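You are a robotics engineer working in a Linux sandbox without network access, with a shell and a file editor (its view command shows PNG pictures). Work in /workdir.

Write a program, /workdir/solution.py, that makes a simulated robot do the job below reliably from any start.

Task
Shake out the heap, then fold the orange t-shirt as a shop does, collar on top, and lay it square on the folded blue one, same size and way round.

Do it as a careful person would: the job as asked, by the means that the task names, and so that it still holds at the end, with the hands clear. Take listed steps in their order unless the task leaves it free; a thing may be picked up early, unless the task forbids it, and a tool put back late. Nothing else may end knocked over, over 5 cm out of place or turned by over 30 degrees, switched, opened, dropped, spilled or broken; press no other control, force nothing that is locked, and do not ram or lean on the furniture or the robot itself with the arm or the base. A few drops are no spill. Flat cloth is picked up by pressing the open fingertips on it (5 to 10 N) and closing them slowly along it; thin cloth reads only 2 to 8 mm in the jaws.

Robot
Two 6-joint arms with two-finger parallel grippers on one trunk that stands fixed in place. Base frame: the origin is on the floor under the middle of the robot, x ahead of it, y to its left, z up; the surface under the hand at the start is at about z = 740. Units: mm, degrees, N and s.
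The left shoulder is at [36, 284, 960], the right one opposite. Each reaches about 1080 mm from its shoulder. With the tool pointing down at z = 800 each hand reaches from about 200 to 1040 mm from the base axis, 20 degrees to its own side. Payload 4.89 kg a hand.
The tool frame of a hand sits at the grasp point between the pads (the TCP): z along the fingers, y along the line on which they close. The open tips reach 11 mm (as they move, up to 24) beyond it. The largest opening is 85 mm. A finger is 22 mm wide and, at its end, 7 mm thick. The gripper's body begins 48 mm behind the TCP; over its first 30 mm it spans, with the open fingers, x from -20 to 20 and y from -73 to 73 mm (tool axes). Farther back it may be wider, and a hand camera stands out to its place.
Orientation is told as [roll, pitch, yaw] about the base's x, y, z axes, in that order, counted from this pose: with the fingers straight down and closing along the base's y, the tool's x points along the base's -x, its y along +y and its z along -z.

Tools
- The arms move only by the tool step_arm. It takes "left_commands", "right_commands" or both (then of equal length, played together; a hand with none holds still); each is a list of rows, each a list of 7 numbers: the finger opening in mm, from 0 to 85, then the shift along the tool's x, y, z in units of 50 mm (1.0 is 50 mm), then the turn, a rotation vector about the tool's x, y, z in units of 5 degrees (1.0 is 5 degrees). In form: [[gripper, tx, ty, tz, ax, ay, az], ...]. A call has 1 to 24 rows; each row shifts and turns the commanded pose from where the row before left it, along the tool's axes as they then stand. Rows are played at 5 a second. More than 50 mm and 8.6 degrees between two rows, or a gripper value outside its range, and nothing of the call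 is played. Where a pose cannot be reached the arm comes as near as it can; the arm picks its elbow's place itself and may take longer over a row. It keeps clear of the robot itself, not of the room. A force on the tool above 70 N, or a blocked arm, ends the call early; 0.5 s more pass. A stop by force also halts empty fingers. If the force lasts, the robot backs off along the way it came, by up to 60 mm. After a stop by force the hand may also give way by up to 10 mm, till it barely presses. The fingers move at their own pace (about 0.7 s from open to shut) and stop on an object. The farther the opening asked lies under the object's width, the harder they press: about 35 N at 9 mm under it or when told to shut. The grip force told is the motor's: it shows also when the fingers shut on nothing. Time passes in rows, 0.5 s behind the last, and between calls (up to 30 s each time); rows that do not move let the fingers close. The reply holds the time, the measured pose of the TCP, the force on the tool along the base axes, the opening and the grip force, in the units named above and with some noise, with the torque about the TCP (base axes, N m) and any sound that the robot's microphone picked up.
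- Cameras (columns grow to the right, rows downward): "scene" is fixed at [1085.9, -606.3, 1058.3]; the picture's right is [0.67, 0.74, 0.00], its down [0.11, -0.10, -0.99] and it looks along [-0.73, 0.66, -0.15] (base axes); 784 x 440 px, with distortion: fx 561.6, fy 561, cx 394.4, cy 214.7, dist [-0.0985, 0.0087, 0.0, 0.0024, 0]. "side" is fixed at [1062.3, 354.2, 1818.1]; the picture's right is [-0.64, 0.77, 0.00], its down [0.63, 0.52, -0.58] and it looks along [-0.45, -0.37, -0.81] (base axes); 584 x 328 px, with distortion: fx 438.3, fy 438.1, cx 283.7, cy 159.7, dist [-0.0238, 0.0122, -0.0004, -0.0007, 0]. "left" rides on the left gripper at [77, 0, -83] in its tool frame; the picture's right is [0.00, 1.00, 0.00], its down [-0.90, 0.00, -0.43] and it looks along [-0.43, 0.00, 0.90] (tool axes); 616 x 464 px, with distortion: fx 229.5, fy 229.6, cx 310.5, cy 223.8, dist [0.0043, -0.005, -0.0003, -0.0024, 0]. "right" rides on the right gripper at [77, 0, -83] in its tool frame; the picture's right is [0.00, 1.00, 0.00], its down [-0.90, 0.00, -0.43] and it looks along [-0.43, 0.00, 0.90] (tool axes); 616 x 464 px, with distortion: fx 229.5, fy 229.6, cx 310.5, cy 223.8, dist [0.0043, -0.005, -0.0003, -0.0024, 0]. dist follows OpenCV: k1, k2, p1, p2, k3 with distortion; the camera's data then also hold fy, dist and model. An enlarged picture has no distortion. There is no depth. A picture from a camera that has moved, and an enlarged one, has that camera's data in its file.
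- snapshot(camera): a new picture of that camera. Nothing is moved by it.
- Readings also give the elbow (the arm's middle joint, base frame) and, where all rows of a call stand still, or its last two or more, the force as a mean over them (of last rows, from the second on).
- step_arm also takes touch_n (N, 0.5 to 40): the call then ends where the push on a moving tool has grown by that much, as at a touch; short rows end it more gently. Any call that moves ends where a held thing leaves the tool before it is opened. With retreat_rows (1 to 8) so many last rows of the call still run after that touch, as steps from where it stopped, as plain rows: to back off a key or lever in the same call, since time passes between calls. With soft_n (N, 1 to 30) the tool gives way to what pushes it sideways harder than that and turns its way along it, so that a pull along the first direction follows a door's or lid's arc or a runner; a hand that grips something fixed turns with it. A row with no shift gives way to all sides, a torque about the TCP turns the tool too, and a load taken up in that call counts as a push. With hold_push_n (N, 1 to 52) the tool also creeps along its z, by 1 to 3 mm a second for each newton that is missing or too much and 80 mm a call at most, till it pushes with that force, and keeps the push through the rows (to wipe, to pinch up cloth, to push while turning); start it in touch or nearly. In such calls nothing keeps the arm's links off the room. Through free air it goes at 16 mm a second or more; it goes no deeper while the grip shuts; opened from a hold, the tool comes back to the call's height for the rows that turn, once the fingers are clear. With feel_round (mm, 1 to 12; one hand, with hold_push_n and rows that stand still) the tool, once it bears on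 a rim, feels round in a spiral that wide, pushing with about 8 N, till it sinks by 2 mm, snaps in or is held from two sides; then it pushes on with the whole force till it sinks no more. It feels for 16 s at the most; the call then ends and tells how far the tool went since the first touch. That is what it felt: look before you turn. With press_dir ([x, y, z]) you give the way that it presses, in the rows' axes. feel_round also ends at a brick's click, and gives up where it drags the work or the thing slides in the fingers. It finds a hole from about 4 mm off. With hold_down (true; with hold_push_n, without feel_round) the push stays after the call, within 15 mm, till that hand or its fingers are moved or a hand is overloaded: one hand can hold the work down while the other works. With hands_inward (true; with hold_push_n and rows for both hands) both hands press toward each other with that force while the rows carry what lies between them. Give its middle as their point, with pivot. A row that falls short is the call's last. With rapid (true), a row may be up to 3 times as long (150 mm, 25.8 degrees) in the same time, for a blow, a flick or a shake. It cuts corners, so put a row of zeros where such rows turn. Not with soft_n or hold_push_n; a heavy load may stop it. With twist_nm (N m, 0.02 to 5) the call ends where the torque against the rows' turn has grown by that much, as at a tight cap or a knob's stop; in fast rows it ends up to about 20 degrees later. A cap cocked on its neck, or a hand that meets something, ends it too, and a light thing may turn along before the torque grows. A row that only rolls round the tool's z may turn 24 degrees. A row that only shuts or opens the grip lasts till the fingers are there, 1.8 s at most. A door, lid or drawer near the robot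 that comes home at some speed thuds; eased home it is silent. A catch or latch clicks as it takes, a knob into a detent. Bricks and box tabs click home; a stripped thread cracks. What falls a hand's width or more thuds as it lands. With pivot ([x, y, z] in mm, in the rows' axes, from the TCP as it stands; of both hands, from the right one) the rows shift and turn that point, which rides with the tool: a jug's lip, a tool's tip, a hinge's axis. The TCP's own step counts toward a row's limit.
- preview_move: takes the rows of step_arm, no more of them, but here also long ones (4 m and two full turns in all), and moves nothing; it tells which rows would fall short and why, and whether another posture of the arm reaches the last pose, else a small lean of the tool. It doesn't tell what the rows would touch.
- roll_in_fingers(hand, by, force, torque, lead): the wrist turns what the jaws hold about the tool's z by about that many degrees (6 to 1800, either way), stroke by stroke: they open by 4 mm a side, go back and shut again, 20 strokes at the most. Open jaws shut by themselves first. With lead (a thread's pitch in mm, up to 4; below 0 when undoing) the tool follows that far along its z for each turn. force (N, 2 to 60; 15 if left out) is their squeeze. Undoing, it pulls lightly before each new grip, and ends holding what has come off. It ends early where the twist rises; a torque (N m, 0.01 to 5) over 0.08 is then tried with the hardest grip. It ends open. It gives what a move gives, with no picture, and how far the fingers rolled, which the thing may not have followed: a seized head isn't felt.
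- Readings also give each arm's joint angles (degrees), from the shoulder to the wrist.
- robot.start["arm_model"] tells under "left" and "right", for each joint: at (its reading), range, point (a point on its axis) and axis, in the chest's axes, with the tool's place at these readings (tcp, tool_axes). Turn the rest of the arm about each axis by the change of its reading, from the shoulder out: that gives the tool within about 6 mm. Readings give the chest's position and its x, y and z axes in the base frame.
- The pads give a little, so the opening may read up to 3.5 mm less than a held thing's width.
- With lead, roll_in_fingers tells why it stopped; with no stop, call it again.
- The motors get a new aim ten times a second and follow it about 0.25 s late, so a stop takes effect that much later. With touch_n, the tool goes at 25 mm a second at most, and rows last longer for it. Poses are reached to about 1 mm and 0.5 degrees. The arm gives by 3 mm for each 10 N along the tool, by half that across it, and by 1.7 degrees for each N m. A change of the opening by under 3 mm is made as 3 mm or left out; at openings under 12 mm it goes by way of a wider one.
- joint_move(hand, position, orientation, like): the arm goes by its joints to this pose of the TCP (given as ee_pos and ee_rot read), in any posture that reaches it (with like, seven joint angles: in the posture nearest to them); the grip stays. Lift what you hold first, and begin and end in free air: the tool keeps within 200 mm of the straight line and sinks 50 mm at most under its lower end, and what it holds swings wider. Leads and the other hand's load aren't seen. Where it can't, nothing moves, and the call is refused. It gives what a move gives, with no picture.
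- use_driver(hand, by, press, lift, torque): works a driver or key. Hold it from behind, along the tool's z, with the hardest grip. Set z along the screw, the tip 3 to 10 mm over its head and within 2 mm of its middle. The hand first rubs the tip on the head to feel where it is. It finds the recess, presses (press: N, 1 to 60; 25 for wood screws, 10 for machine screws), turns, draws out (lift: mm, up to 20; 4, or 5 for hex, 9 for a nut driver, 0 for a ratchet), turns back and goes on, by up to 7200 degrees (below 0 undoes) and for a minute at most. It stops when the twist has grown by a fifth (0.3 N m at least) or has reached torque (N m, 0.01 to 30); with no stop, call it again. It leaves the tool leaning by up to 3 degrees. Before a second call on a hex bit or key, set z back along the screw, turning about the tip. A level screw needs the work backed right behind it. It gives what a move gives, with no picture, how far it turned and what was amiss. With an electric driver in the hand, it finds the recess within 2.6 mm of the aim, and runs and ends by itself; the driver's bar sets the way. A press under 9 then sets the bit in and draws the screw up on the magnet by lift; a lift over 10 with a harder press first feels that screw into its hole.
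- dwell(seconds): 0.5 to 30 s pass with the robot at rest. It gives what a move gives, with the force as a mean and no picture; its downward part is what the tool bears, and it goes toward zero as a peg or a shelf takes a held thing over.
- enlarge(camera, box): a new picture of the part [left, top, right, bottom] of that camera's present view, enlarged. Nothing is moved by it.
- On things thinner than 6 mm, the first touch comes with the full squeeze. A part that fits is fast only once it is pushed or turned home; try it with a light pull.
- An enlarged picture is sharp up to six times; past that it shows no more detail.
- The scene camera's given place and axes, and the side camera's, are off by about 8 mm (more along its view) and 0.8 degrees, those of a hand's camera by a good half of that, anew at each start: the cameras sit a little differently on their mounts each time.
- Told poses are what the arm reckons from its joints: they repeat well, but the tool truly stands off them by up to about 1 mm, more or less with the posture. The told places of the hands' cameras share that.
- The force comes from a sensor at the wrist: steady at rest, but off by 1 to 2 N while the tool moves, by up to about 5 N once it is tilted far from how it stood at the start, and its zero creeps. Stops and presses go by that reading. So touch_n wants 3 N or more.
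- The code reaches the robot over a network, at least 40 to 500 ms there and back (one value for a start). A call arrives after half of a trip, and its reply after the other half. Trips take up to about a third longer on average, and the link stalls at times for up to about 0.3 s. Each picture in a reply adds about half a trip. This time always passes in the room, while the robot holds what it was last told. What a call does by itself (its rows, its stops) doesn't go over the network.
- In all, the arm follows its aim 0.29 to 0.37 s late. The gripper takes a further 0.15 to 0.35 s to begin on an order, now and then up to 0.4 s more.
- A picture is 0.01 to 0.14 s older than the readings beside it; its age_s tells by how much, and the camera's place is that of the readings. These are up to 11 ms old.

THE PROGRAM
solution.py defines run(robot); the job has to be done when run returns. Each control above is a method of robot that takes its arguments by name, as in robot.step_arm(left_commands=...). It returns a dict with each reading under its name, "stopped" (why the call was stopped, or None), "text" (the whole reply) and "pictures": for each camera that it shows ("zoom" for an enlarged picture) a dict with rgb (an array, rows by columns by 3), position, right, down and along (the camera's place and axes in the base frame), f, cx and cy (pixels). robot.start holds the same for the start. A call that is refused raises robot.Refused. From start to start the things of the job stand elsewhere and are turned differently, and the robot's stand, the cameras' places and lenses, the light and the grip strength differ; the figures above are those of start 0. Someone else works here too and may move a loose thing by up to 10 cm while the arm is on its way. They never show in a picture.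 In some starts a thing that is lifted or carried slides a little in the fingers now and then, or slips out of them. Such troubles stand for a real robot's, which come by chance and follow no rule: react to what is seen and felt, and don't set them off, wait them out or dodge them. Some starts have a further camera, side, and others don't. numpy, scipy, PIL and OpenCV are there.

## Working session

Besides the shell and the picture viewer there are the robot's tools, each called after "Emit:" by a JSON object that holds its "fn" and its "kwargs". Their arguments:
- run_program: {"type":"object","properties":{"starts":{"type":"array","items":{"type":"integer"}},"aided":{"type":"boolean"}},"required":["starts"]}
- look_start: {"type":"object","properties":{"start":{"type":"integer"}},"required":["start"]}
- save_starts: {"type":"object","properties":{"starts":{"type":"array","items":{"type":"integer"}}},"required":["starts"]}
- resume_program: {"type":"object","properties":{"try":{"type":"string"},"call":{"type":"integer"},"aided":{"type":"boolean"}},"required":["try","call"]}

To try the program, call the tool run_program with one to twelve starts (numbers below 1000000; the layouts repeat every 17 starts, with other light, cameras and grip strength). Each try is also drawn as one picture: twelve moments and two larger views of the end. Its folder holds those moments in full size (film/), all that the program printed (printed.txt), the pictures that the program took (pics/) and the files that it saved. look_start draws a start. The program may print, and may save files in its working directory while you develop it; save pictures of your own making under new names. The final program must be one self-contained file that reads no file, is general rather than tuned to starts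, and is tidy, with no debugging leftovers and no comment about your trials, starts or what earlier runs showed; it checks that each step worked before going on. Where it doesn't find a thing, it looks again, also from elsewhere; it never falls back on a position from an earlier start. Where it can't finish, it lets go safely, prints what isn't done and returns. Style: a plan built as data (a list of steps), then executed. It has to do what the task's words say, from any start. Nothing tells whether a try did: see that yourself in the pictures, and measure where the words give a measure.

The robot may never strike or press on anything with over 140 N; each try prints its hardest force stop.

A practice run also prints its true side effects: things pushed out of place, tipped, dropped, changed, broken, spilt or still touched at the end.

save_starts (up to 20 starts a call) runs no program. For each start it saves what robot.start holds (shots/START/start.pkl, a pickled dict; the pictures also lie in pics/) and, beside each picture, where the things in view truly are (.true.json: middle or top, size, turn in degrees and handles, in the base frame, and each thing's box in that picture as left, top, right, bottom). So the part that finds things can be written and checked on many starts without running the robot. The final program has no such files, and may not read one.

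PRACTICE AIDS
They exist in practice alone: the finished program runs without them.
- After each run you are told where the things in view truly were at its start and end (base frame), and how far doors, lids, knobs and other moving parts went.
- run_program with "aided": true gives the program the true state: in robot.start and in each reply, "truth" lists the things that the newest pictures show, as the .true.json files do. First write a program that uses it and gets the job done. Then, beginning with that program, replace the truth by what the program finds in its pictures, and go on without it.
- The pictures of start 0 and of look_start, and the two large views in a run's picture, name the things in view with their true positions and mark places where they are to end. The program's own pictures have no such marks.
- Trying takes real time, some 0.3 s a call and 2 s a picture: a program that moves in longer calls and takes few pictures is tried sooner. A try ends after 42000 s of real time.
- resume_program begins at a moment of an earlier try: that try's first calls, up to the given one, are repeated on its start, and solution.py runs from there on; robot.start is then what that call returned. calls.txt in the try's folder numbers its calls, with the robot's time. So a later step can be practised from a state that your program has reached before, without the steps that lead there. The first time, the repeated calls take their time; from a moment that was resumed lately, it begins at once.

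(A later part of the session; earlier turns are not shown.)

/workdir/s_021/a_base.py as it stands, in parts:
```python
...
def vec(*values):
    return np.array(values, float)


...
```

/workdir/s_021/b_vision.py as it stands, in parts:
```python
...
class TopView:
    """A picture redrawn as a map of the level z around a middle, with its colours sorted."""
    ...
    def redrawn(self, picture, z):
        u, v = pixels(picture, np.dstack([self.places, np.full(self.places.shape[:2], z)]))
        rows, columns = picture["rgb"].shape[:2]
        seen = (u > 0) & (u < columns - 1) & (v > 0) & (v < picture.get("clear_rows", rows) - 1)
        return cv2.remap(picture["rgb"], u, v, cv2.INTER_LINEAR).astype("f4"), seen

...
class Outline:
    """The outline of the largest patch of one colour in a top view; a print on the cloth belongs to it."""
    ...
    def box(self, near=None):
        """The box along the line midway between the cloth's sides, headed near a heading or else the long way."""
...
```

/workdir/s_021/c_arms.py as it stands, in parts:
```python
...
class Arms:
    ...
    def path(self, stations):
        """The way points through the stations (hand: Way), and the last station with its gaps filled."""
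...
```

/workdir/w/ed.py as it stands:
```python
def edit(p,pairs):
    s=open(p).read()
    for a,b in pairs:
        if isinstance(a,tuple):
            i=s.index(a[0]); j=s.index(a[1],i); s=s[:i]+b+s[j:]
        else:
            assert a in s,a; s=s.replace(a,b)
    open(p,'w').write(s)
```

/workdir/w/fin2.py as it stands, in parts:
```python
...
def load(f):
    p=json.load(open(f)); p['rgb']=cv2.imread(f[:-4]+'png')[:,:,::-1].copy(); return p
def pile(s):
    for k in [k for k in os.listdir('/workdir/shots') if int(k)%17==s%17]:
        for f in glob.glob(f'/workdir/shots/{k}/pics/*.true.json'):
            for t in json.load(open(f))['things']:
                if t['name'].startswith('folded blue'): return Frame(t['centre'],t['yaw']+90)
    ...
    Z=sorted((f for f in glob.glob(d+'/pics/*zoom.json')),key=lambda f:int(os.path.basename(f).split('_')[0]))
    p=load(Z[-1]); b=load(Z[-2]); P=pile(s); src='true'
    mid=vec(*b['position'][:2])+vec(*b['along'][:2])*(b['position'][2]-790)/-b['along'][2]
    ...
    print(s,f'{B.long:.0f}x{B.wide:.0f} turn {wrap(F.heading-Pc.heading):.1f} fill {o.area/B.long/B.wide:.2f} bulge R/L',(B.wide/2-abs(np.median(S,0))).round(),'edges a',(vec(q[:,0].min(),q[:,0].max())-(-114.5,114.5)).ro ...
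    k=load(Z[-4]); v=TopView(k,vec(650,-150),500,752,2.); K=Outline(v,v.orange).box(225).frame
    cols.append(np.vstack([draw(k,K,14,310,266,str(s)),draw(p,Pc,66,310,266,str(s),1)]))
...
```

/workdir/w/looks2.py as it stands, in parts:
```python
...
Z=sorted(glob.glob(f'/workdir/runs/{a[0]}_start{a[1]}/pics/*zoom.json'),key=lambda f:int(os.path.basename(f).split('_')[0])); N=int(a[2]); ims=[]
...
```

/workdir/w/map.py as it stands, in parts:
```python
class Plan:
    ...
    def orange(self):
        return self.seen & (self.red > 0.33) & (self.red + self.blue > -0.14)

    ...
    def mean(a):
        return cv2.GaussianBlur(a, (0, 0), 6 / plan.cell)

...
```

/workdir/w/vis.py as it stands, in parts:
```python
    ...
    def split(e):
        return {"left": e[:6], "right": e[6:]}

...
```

```bash
cd /workdir; md5sum solution.py; cat w/looks2.py; python w/fin2.py 021 309 310 317 319 321; cp w/o.jpg w/o1.jpg; ls runs/021_start322/pics | grep zoom.json | tr '\n' ' '
```

```text
c3ec352f7d16f95b5897247627c3226a  solution.py
# looks2.py RUN START N first last span: the zoom pictures of an unaided try
import sys; a=sys.argv[1:]; exec(open('/workdir/w/fin2.py').read().split("if __name__")[0])
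Z=sorted(glob.glob(f'/workdir/runs/{a[0]}_start{a[1]}/pics/*zoom.json'),key=lambda f:int(os.path.basename(f).split('_')[0])); N=int(a[2]); ims=[]
for f in Z[int(a[3]):int(a[4]) or None]:
    p=load(f); v=TopView(p,vec(700,-100),800,750,5.); m=largest(morph(v.orange,cv2.MORPH_OPEN,1))
    if m.sum()<600 or v.blue.sum()>1100 and p['position'][2]<1190: continue
    q=v.places[m]; c=(q.min(0)+q.max(0))/2; ims.append(draw(p,Frame(c,0),8,float(a[5]) or max(np.ptp(q,axis=0).max()*1.12,330),N,os.path.basename(f)[:3]))
W=1600//N; ims+=[ims[0]*0]*(-len(ims)%W if len(ims)>W else 0); cv2.imwrite('/workdir/w/o.jpg',np.vstack([np.hstack(ims[i:i+W]) for i in range(0,len(ims),W)])[:,:,::-1],[1,90])
018_zoom.json 020_zoom.json 023_zoom.json 037_zoom.json 049_zoom.json 054_zoom.json 066_zoom.json 071_zoom.json 086_zoom.json 097_zoom.json 102_zoom.json 106_zoom.json 120_zoom.json 131_zoom.json 141_zoom.json 145_zoom.json 150_zoom.json 155_zoom.json 161_zoom.json 167_zoom.json 172_zoom.json 178_zoom.json 183_zoom.json 189_zoom.json 194_zoom.json 200_zoom.json 205_zoom.json 211_zoom.json 216_zoom.json 222_zoom.json 227_zoom.json 233_zoom.json 238_zoom.json 243_zoom.json 249_zoom.json 254_zoom.json 260_zoom.json 265_zoom.json 270_zoom.json 276_zoom.json 281_zoom.json Traceback (most recent call last):
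  File "/workdir/w/fin2.py", line 24, in <module>
    v=TopView(b,mid,330,784); Bb=Outline(v,v.blue).collar_box()
                                 ~~~~~~~^^^^^^^^^^
  File "<string>", line 158, in __init__
Missed: the cloth is not in view
```

View /workdir/w/o1.jpg

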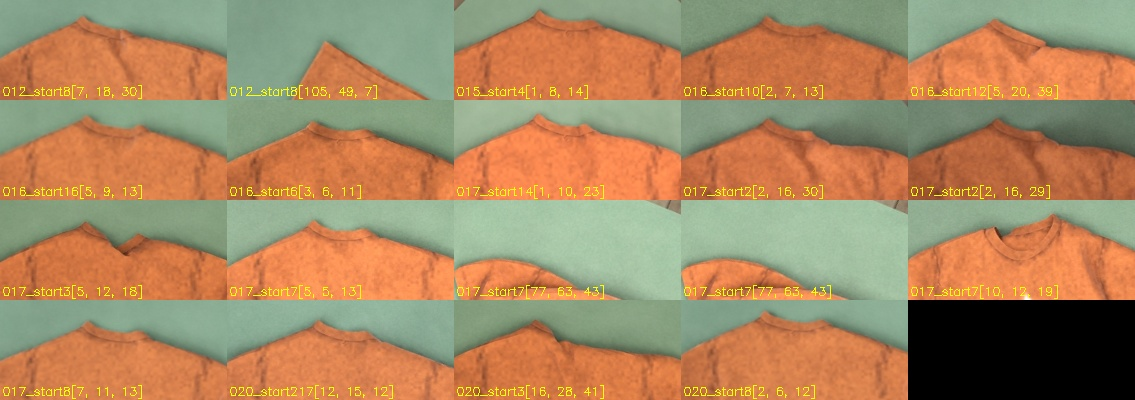

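```bash
cd /workdir && python - <<'P'
exec(open('w/ed.py').read())
edit('w/fin2.py',[("p=load(Z[-1]); b=load(Z[-2]); P=pile(s); src='true'",
"""p=load(Z[-1]); P=pile(s); src='true'; j=-2
    while TopView(load(Z[j]),P.origin,130,784,2.).blue.sum()<6000: j-=1
    b=load(Z[j])"""),("k=load(Z[-4])","k=load(Z[j-2])")])
P
python w/fin2.py 021 309 310 317 319 321; cp w/o.jpg w/o1.jpg; python w/looks2.py 021 322 228 0 17 620; cp w/o.jpg w/o2.jpg; python w/looks2.py 021 310 228 0 0 620; cp w/o.jpg w/o3.jpg
```

```text
309 233x184 turn -0.6 fill 0.90 bulge R/L [6. 6.] edges a [ 7. 11.] b [ 3. -2.] collar b -2 | pile seen vs true [-2.  2.] 1
310 236x183 turn 2.1 fill 0.89 bulge R/L [4. 3.] edges a [1. 4.] b [9. 3.] collar b 5 | pile seen vs true [-4.  0.] 1
317 229x198 turn -2.4 fill 0.89 bulge R/L [4. 3.] edges a [2. 5.] b [-8.  0.] collar b -9 | pile seen vs true [-8.  5.] 0
319 237x177 turn 1.6 fill 0.89 bulge R/L [3. 4.] edges a [-2.  4.] b [11.  1.] collar b -5 | pile seen vs true [-5. -8.] 1
321 236x188 turn 0.9 fill 0.87 bulge R/L [8. 4.] edges a [2. 8.] b [ 0. -0.] collar b -10 | pile seen vs true [2. 3.] 1
```

View /workdir/w/o1.jpg

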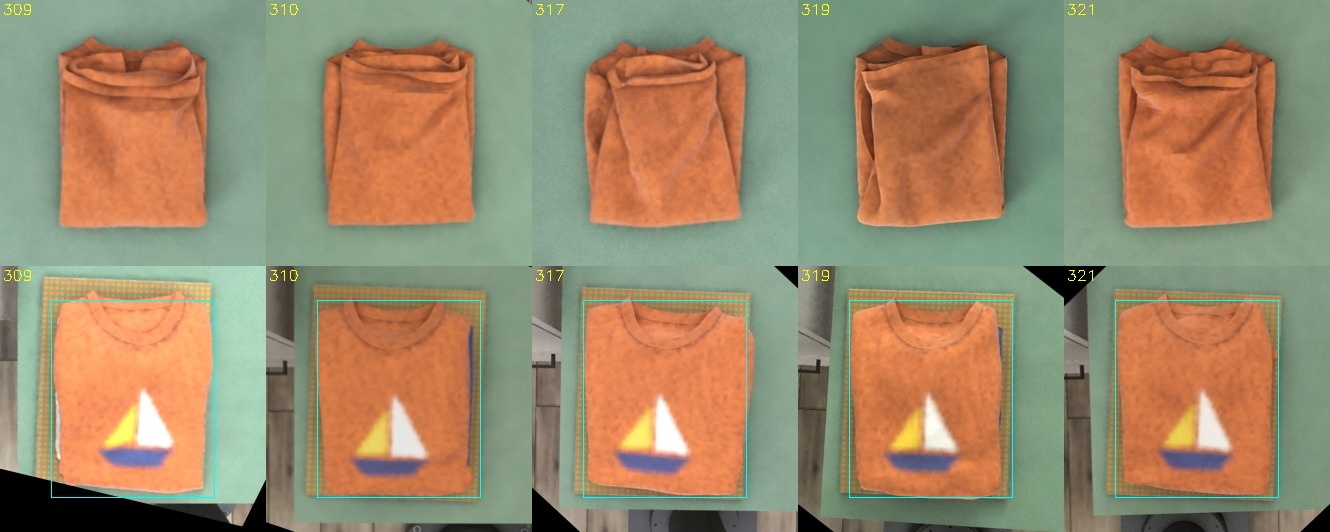

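View /workdir/w/o2.jpg

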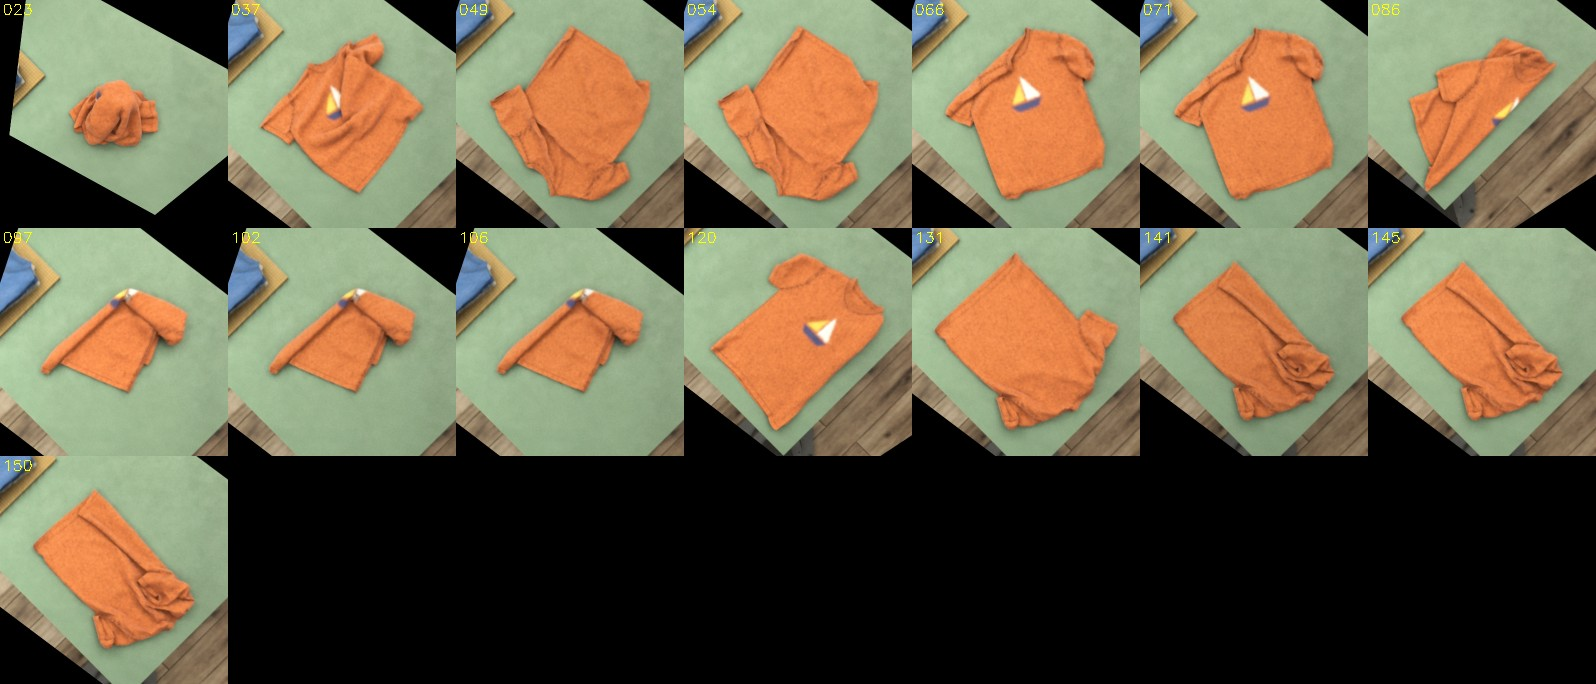

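View /workdir/w/o3.jpg

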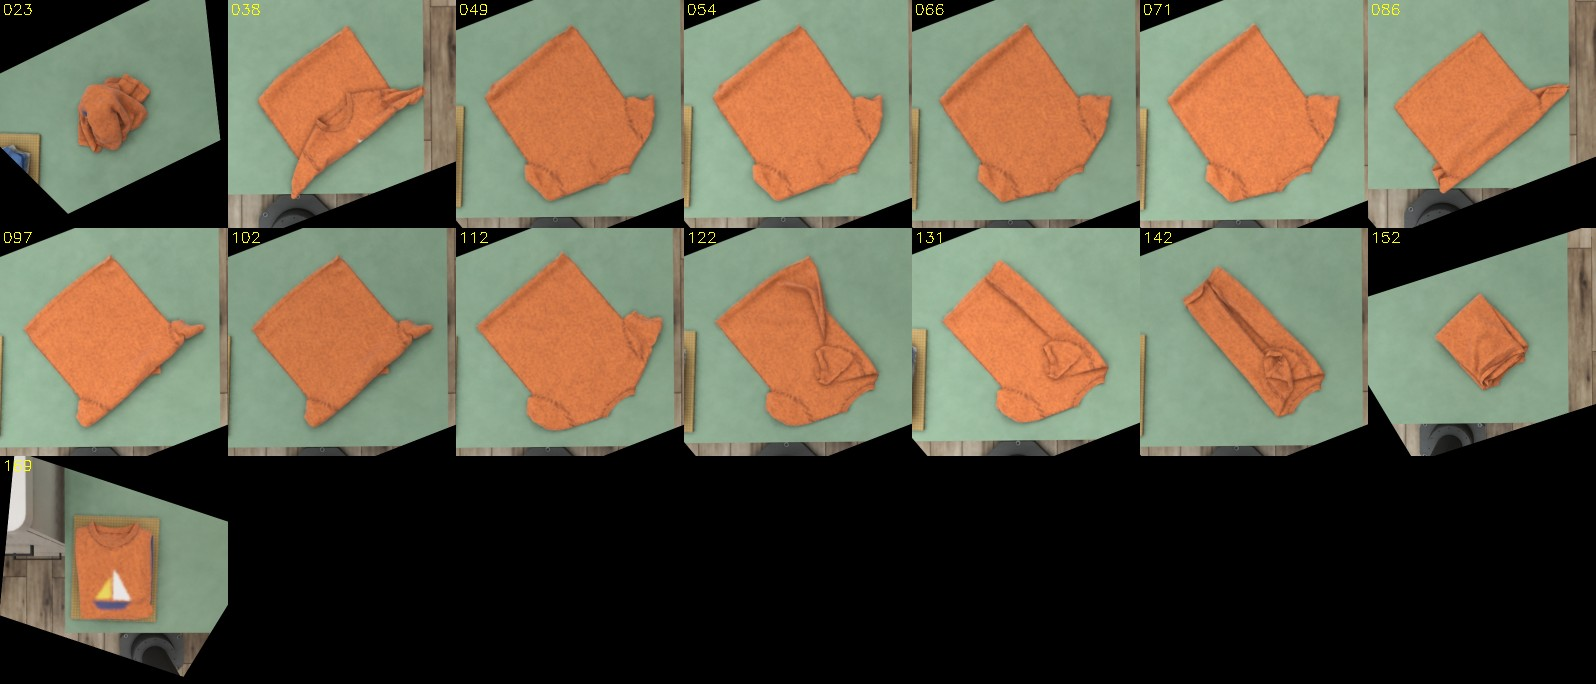

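```bash
cd /workdir && sed -n '20,36p;128,150p' runs/021_start322/calls.txt | cut -c1-260; python w/looks2.py 021 309 228 0 0 620; cp w/o.jpg w/o1.jpg; ls runs/021_start309/pics | grep zoom.json | tr '\n' ' '
```

```text
20 26.1 s step_arm
21 26.3 s snapshot
22 26.5 s snapshot
23 33.8 s step_arm
24 37.0 s step_arm
25 41.4 s step_arm
26 44.7 s step_arm
27 49.6 s step_arm
28 51.7 s step_arm
29 54.5 s step_arm
30 54.6 s enlarge
31 56.9 s step_arm
32 57.1 s snapshot
33 57.3 s snapshot
34 64.7 s step_arm
35 68.2 s step_arm
36 71.8 s step_arm
128 245.1 s step_arm
129 246.0 s step_arm
130 248.9 s step_arm
131 249.1 s enlarge
132 251.9 s step_arm
133 253.5 s step_arm
134 254.4 s step_arm
135 257.2 s step_arm
136 257.3 s enlarge
137 260.2 s step_arm
138 261.8 s step_arm
139 262.7 s step_arm
140 265.6 s step_arm
141 265.9 s enlarge
142 268.9 s step_arm
143 270.4 s step_arm
144 271.4 s step_arm
145 274.1 s step_arm
146 274.2 s enlarge
147 277.1 s step_arm
148 278.6 s step_arm
149 279.6 s step_arm
150 282.3 s step_arm
018_zoom.json 020_zoom.json 023_zoom.json 037_zoom.json 049_zoom.json 054_zoom.json 066_zoom.json 078_zoom.json 089_zoom.json 100_zoom.json 102_zoom.json 104_zoom.json 118_zoom.json 122_zoom.json 134_zoom.json 146_zoom.json 162_zoom.json 175_zoom.json 179_zoom.json 192_zoom.json 196_zoom.json 209_zoom.json 219_zoom.json 228_zoom.json 238_zoom.json 248_zoom.json 250_zoom.json 252_zoom.json 264_zoom.json 276_zoom.json 287_zoom.json 299_zoom.json 
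```

View /workdir/w/o1.jpg

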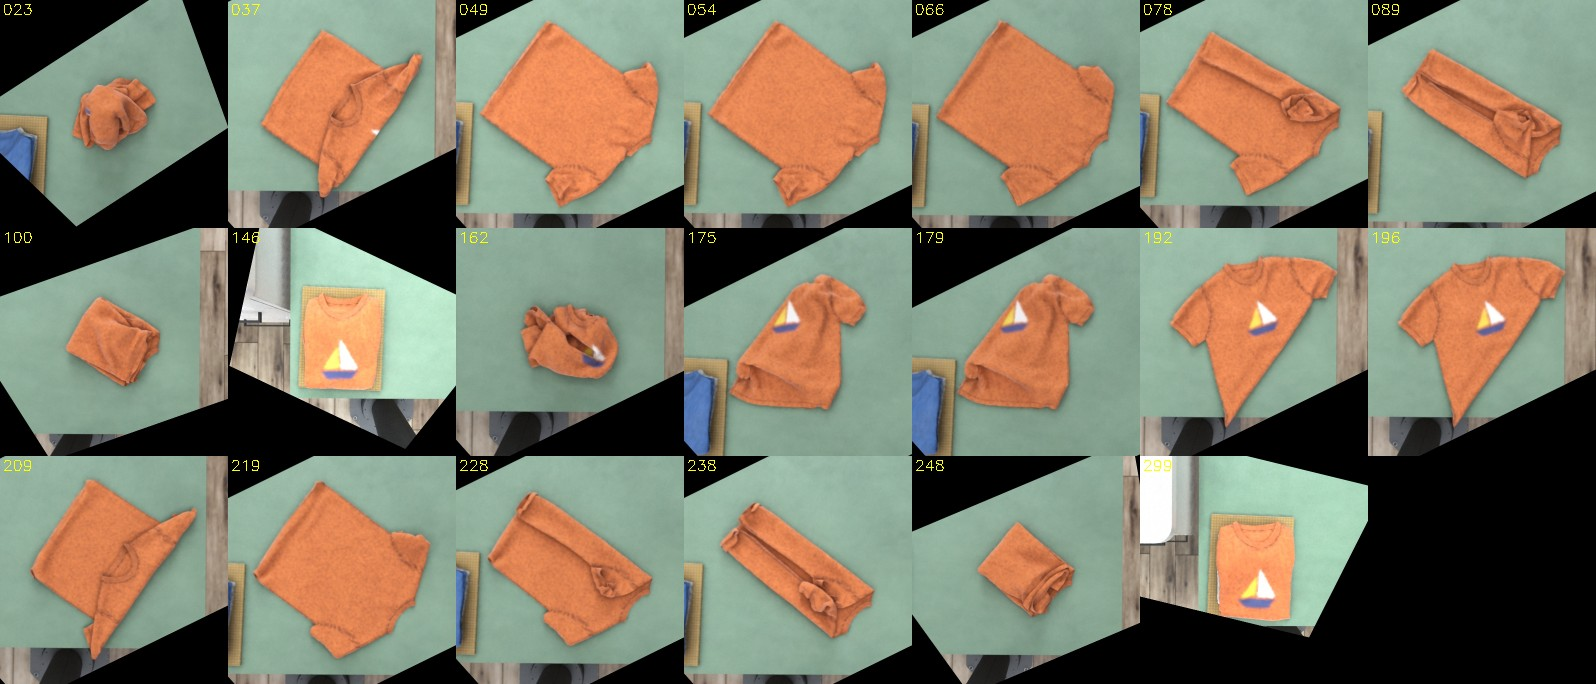

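View /workdir/runs/021_start322/film.png

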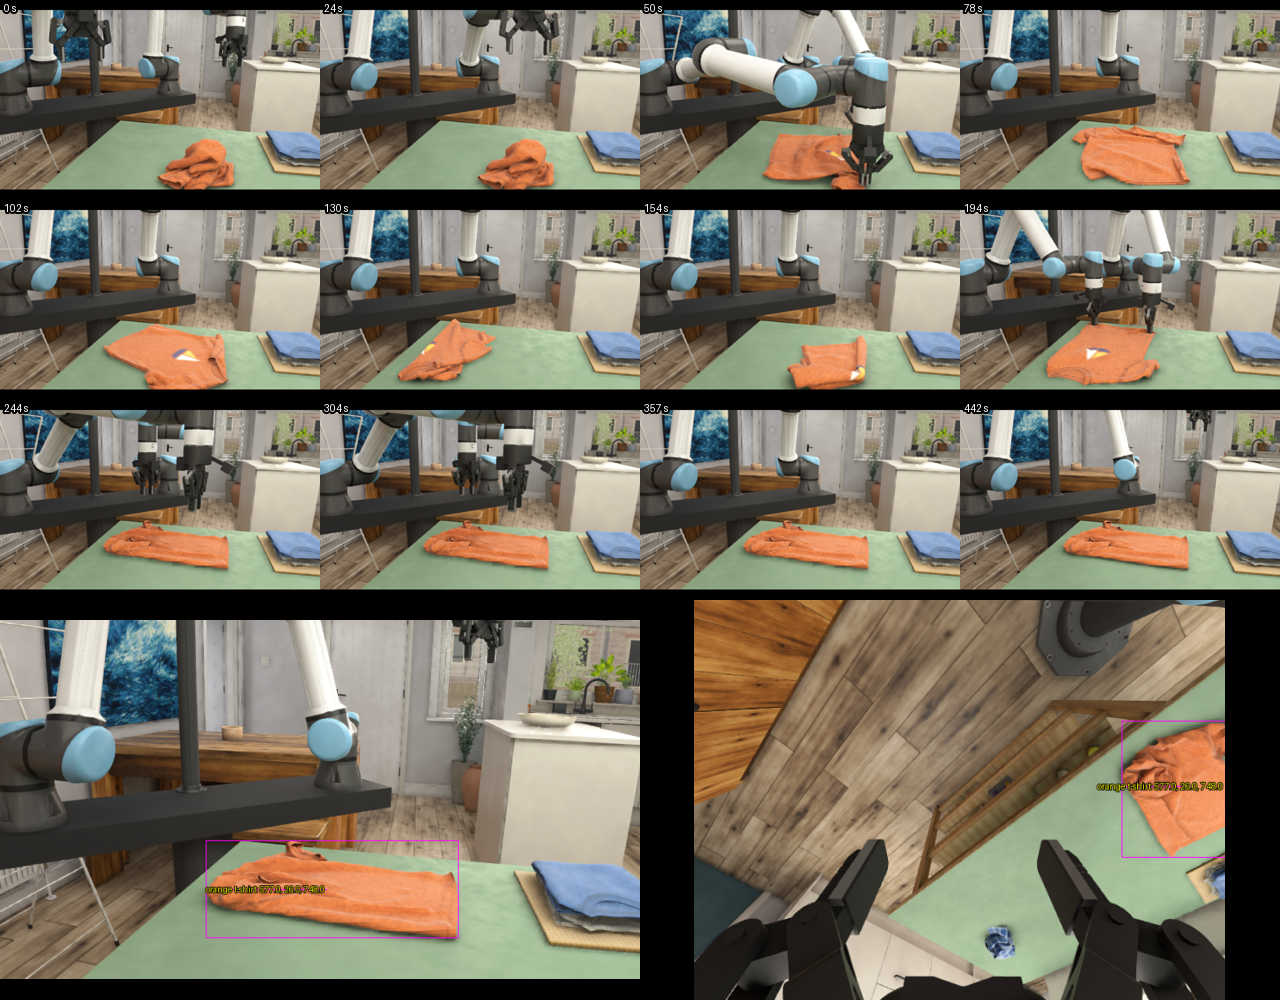

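```bash
cd /workdir && cat > w/r21.py <<'P'
exec(open('/workdir/w/fin2.py').read().split("if __name__")[0])
ims=[]
for s,n in ((309,118),(309,122),(309,146),(309,299),(309,104)):
    p=load(f'/workdir/runs/021_start{s}/pics/{n:03d}_zoom.json'); v=TopView(p,vec(474,240),160,806 if n!=104 else 786)
    rgb=v.redrawn(p,v.z)[0]; tone=np.log(cv2.GaussianBlur(rgb,(0,0),.8)+8); red,blue=tone[...,0]-tone[...,1],tone[...,2]-tone[...,1]
    m=np.zeros(red.shape,bool); m[90:230,170:240]=1
    print(s,n,p['rgb'].shape,'rgb',np.percentile(rgb[m],[2,50,98],axis=0).round().tolist(),'red',np.percentile(red[m],[2,50,98]).round(2),'sum',np.percentile((red+blue)[m],[2,50,98]).round(2))
    for name,mm in (('mat',(slice(100,220),slice(285,292))),('table',(slice(2,20),slice(100,220)))):
        print('    ',name,np.median(rgb[mm],(0,1)),'red',np.percentile(red[mm],[2,50,98]).round(2),'sum',np.percentile((red+blue)[mm],[2,50,98]).round(2))
    k=np.dstack([v.orange*255,v.table*200,v.blue*255]).astype('u1'); ims.append(np.vstack([rgb.astype('u1'),k]))
cv2.imwrite('/workdir/w/o.jpg',np.hstack(ims)[:,:,::-1],[1,92])
P
python w/r21.py
```

```text
309 118 (462, 616, 3) rgb [[250.0, 171.0, 111.0], [254.0, 192.0, 125.0], [255.0, 208.0, 141.0]] red [0.2  0.27 0.37] sum [-0.22 -0.13  0.02]
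     mat [181. 221. 196.] red [-0.21 -0.19  0.03] sum [-0.33 -0.3  -0.19]
     table [198. 244. 215.] red [-0.21 -0.2  -0.19] sum [-0.34 -0.32 -0.3 ]
309 122 (462, 616, 3) rgb [[250.0, 178.0, 116.0], [254.0, 200.0, 130.0], [255.0, 217.0, 147.0]] red [0.16 0.23 0.33] sum [-0.26 -0.17 -0.02]
     mat [189. 230. 204.] red [-0.21 -0.19  0.01] sum [-0.33 -0.31 -0.2 ]
     table [206. 253. 224.] red [-0.21 -0.2  -0.18] sum [-0.34 -0.32 -0.28]
309 146 (462, 616, 3) rgb [[250.0, 163.0, 106.0], [254.0, 183.0, 119.0], [255.0, 199.0, 134.0]] red [0.24 0.32 0.42] sum [-0.18 -0.09  0.06]
     mat [177. 204. 174.] red [-0.21 -0.13  0.13] sum [-0.33 -0.27 -0.19]
     table [190. 234. 207.] red [-0.21 -0.2  -0.19] sum [-0.34 -0.32 -0.3 ]
309 299 (462, 616, 3) rgb [[241.0, 142.0, 95.0], [254.0, 164.0, 107.0], [255.0, 181.0, 117.0]] red [0.33 0.42 0.51] sum [-0.09  0.02  0.14]
     mat [198. 169. 114.] red [0.14 0.15 0.17] sum [-0.24 -0.21 -0.18]
     table [169. 213. 186.] red [-0.23 -0.22 -0.21] sum [-0.37 -0.35 -0.34]
309 104 (462, 616, 3) rgb [[107.0, 156.0, 234.0], [127.0, 186.0, 254.0], [140.0, 201.0, 255.0]] red [-0.39 -0.36 -0.3 ] sum [-0.14 -0.06  0.07]
     mat [251.  241.  176.5] red [-0.18  0.03  0.09] sum [-0.34 -0.27 -0.21]
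     table [222. 254. 241.] red [-0.16 -0.13 -0.1 ] sum [-0.23 -0.18 -0.13]
```

View /workdir/w/o.jpg

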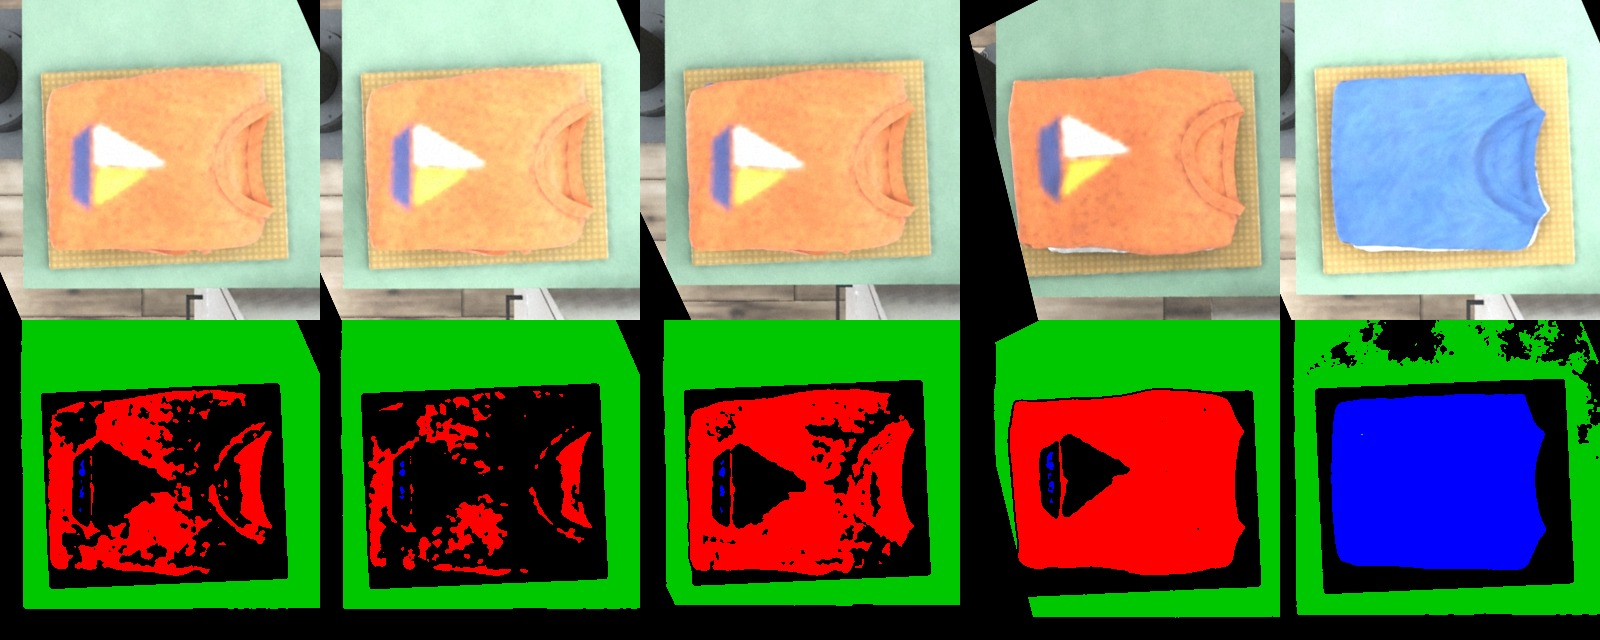

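```bash
cd /workdir && cat runs/021_start309/pics/118_zoom.json | tr -d ' \n' | cut -c1-600; echo; ls runs/021_start309/pics | sed -n '200,240p' | tr '\n' ' '; cat > w/expo.py <<'P'
exec(open('/workdir/w/fin2.py').read().split("if __name__")[0])
for d in sorted(glob.glob('/workdir/runs/02[01]_*')+glob.glob('/workdir/runs/01[5689]_*')):
    Z=sorted(glob.glob(d+'/pics/*zoom.json'),key=lambda f:int(os.path.basename(f).split('_')[0])); out=[]
    for f in Z[:6]+Z[-1:]:
        im=load(f)['rgb'].astype('f4'); t=np.log(im+8); r,b=t[...,0]-t[...,1],t[...,2]-t[...,1]; m=(r+b<-.18)&(r<-.05)
        out.append(f"{im.mean():.0f}/{np.median(im[m][:,1]):.0f}")
    o=(r>.3)|((im[...,0]>249)&(b<-.25))
    print(d[14:],' '.join(out),'| last orange',np.median(im[o],0))
P
python w/expo.py; python - <<'P'
import cv2,numpy as np
a=[cv2.resize(cv2.imread(f'/workdir/runs/021_start309/pics/{n:03d}_zoom.png'),(308,231)) for n in (100,104,118,122,134,146,264,276,287,299)]
cv2.imwrite('/workdir/w/o.jpg',np.vstack([np.hstack(a[:5]),np.hstack(a[5:])]))
P
```

```text
{"position":[472.8,244.2,1188.3],"right":[0.4028,0.9153,-0.0029],"down":[0.8698,-0.3818,0.3126],"along":[0.2851,-0.1285,-0.9498],"f":408.2,"cx":309.7,"cy":400.8,"age_s":0.044}

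289_left.png 290_right.json 290_right.png 293_left.json 293_left.png 294_right.json 294_right.png 296_left.json 296_left.png 297_right.json 297_right.png 299_zoom.json 299_zoom.png 015_start13 115/134 104/139 132/156 146/175 137/163 140/168 137/163 | last orange [203. 115.  73.]
015_start15 112/154 126/166 125/149 128/155 119/143 124/150 128/150 | last orange [168.  98.  62.]
015_start21 112/137 103/134 129/153 122/153 116/144 116/144 | last orange [196. 107.  59.]
015_start30 111/127 125/165 148/172 136/163 149/177 152/181 146/173 | last orange [210. 118.  75.]
015_start32 127/185 135/185 154/181 166/199 159/190 165/198 153/184 | last orange [227. 124.  70.]
015_start4 132/160 131/171 133/154 125/156 132/165 124/155 119/149 | last orange [180. 100.  60.]
016_start10 144/161 124/161 134/157 120/149 124/153 114/141 130/158 | last orange [234. 131.  75.]
016_start12 116/144 127/155 145/170 142/178 149/184 143/178 122/145 | last orange [193. 108.  64.]
016_start15 116/161 117/154 123/147 128/154 128/154 124/149 121/153 | last orange [199. 119.  76.]
016_start16 139/172 145/177 150/178 158/204 134/173 133/171 149/177 | last orange [222. 133.  79.]
016_start4 122/148 119/155 129/150 125/156 130/162 126/157 127/158 | last orange [219. 122.  72.]
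016_start6 114/146 111/138 140/167 118/152 131/167 123/157 125/158 | last orange [205. 116.  66.]
019_start204 148/175 144/171 130/152 135/166 126/154 117/143 150/172 | last orange [241. 137.  83.]
019_start209 153/187 146/177 159/185 148/178 152/182 157/189 143/169 | last orange [217. 125.  73.]
019_start210 130/156 140/167 150/171 149/182 149/180 142/171 126/146 | last orange [199. 115.  69.]
019_start213 146/188 159/198 120/140 116/156 115/153 108/142 156/191 | last orange [250. 147.  93.]
019_start215 122/152 114/159 126/150 124/150 134/161 128/154 111/149 | last orange [207. 117.  68.]
019_start217 144/177 135/185 131/155 134/163 145/176 135/164 139/185 | last orange [234. 145.  94.]
020_start12 116/144 127/155 145/170 141/177 148/184 143/179 122/145 | last orange [192. 108.  64.]
020_start16 139/170 144/176 150/178 141/182 134/174 133/172 149/177 | last orange [221. 133.  79.]
020_start204 148/176 144/171 130/152 133/166 125/154 116/143 162/186 | last orange [254. 148.  89.]
020_start217 144/178 134/184 131/155 134/163 145/175 135/164 131/175 | last orange [222. 137.  88.]
020_start3 109/130 111/147 141/167 125/157 131/162 127/158 127/160 | last orange [232. 131.  75.]
020_start8 135/166 144/175 142/167 150/189 139/174 128/160 144/170 | last orange [219. 130.  79.]
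021_start309 161/203 176/231 137/160 149/182 150/183 143/174 180/212 | last orange [254. 160. 105.]
021_start310 127/154 129/169 130/151 135/168 127/158 138/172 121/151 | last orange [205. 117.  71.]
021_start317 147/170 130/167 149/172 150/177 145/170 144/169 132/165 | last orange [233. 135.  86.]
021_start319 111/135 103/138 132/158 125/152 123/148 127/152 119/157 | last orange [212. 122.  74.]
021_start321 106/145 120/158 133/156 139/164 132/156 125/148 118/149 | last orange [205. 117.  71.]
021_start322 151/186 144/174 156/181 140/180 133/174 140/183 137/180 | last orange [226. 128.  72.]
```

View /workdir/w/o.jpg

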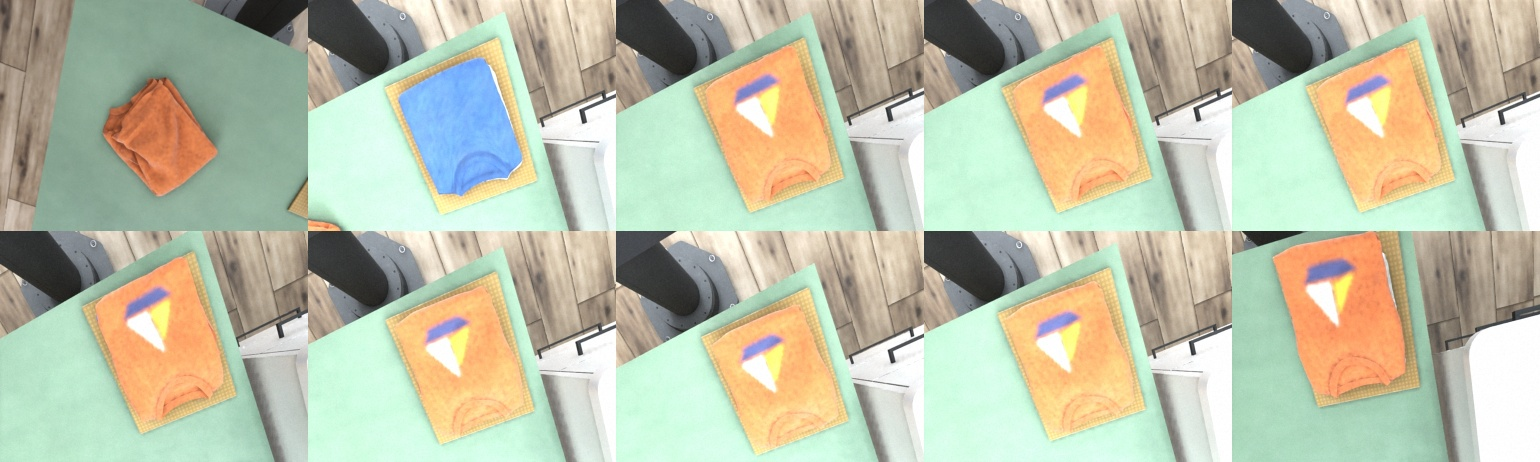

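```bash
cd /workdir && cat > w/r22.py <<'P'
exec(open('/workdir/w/fin2.py').read().split("if __name__")[0])
def cls(p,c):
    v=TopView(p,c,165,806); rgb=cv2.GaussianBlur(v.redrawn(p,v.z)[0],(0,0),.8); tone=np.log(rgb+8); red,blue=tone[...,0]-tone[...,1],tone[...,2]-tone[...,1]
    clipped=(rgb[...,0]>249)&(rgb[...,1]<226)&(blue<-0.25)
    o=Outline(v,v.orange|clipped); b=o.box(); im=rgb.astype('u1'); cv2.polylines(im,[(o.ring-v.corner).astype('i4')],True,(0,0,255),1)
    cv2.putText(im,f'{b.long:.0f}x{b.wide:.0f} p{o.print_area:.0f} G{np.median(rgb[o.mask][:,1]):.0f}',(2,22),0,.7,(0,0,0),2); return cv2.resize(im,(226,226),interpolation=cv2.INTER_AREA)
rows=[[cls(load(f'/workdir/runs/021_start309/pics/{n:03d}_zoom.png'[:-3]+'json'),vec(474,240)) for n in (118,122,134,146,264,276,287)]]
for d in ('021_start310','019_start213','016_start10','015_start21'):
    s=int(d.split('start')[-1]); f=sorted(glob.glob(f'/workdir/runs/{d}/pics/*zoom.json'))[-1]; p=load(f); c=pile(s).origin
    v=TopView(p,c,80,806); g=np.median(v.redrawn(p,806)[0][v.orange][:,1])
    rows.append([cls(dict(p,rgb=np.clip(p['rgb']*(G/g),0,255).astype('u1')),c) for G in (g,160,180,190,200,210,220)])
cv2.imwrite('/workdir/w/o.jpg',np.vstack([np.hstack(r) for r in rows])[:,:,::-1],[1,90])
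P
python w/r22.py
```

```text
numpy/_core/fromnumeric.py:3860: RuntimeWarning: Mean of empty slice.
  return _methods._mean(a, axis=axis, dtype=dtype,
numpy/_core/_methods.py:144: RuntimeWarning: invalid value encountered in divide
  ret = ret.dtype.type(ret / rcount)
/workdir/w/r22.py:11: RuntimeWarning: invalid value encountered in cast
  rows.append([cls(dict(p,rgb=np.clip(p['rgb']*(G/g),0,255).astype('u1')),c) for G in (g,160,180,190,200,210,220)])
Traceback (most recent call last):
  File "/workdir/w/r22.py", line 11, in <module>
    rows.append([cls(dict(p,rgb=np.clip(p['rgb']*(G/g),0,255).astype('u1')),c) for G in (g,160,180,190,200,210,220)])
                 ~~~^^^^^^^^^^^^^^^^^^^^^^^^^^^^^^^^^^^^^^^^^^^^^^^^^^^^^^^^^^
  File "/workdir/w/r22.py", line 5, in cls
    o=Outline(v,v.orange|clipped); b=o.box(); im=rgb.astype('u1'); cv2.polylines(im,[(o.ring-v.corner).astype('i4')],True,(0,0,255),1)
  File "<string>", line 158, in __init__
Missed: the cloth is not in view
```

View /workdir/w/o.jpg

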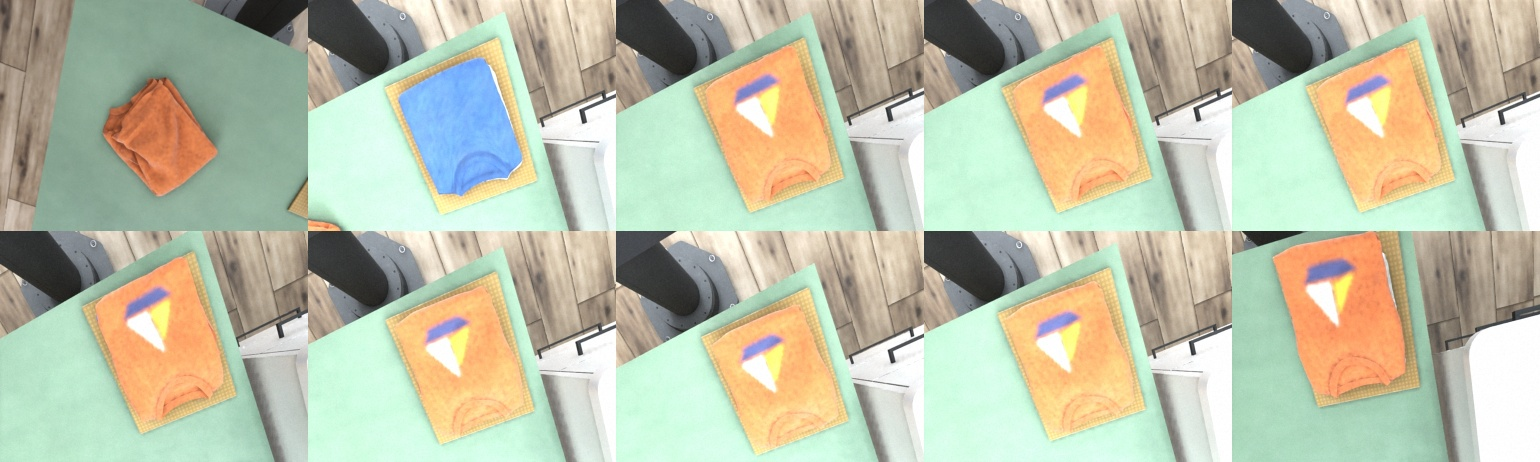

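```bash
cd /workdir && sed -i "s/'015_start21'/'015_start32'/" w/r22.py && python w/r22.py
```

```text
numpy/_core/fromnumeric.py:3860: RuntimeWarning: Mean of empty slice.
  return _methods._mean(a, axis=axis, dtype=dtype,
numpy/_core/_methods.py:144: RuntimeWarning: invalid value encountered in divide
  ret = ret.dtype.type(ret / rcount)
/workdir/w/r22.py:11: RuntimeWarning: invalid value encountered in cast
  rows.append([cls(dict(p,rgb=np.clip(p['rgb']*(G/g),0,255).astype('u1')),c) for G in (g,160,180,190,200,210,220)])
Traceback (most recent call last):
  File "/workdir/w/r22.py", line 11, in <module>
    rows.append([cls(dict(p,rgb=np.clip(p['rgb']*(G/g),0,255).astype('u1')),c) for G in (g,160,180,190,200,210,220)])
                 ~~~^^^^^^^^^^^^^^^^^^^^^^^^^^^^^^^^^^^^^^^^^^^^^^^^^^^^^^^^^^
  File "/workdir/w/r22.py", line 5, in cls
    o=Outline(v,v.orange|clipped); b=o.box(); im=rgb.astype('u1'); cv2.polylines(im,[(o.ring-v.corner).astype('i4')],True,(0,0,255),1)
  File "<string>", line 158, in __init__
Missed: the cloth is not in view
```

View /workdir/w/o.jpg

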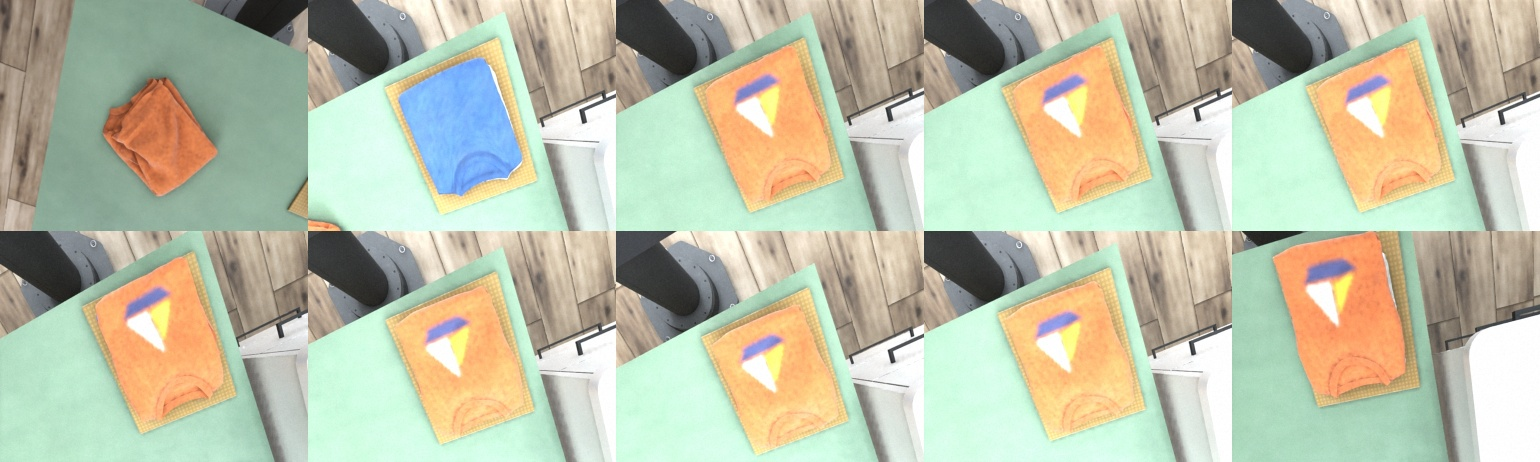

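```bash
cd /workdir && python - <<'P'
exec(open('/workdir/w/fin2.py').read().split("if __name__")[0])
for d in ('021_start310','019_start213','016_start10','015_start32','020_start3','019_start215'):
    s=int(d.split('start')[-1]); f=sorted(glob.glob(f'/workdir/runs/{d}/pics/*zoom.json'))[-1]; p=load(f); c=pile(s).origin
    print(d,f[-14:],c,TopView(p,c,80,806).orange.mean())
P
sed -i "s/'016_start10','015_start32'/'020_start3','019_start215'/" w/r22.py && python w/r22.py && echo drawn
```

```text
021_start310 /169_zoom.json [581. 248.] 0.8544140625
019_start213 /101_zoom.json [842. 283.] 0.773125
016_start10 /102_zoom.json [395. 245.] 0.9138671875
015_start32 /078_zoom.json [469. -59.] 0.0
020_start3 /102_zoom.json [474. 240.] 0.8455859375
019_start215 /109_zoom.json [415.  95.] 0.837890625
drawn
```

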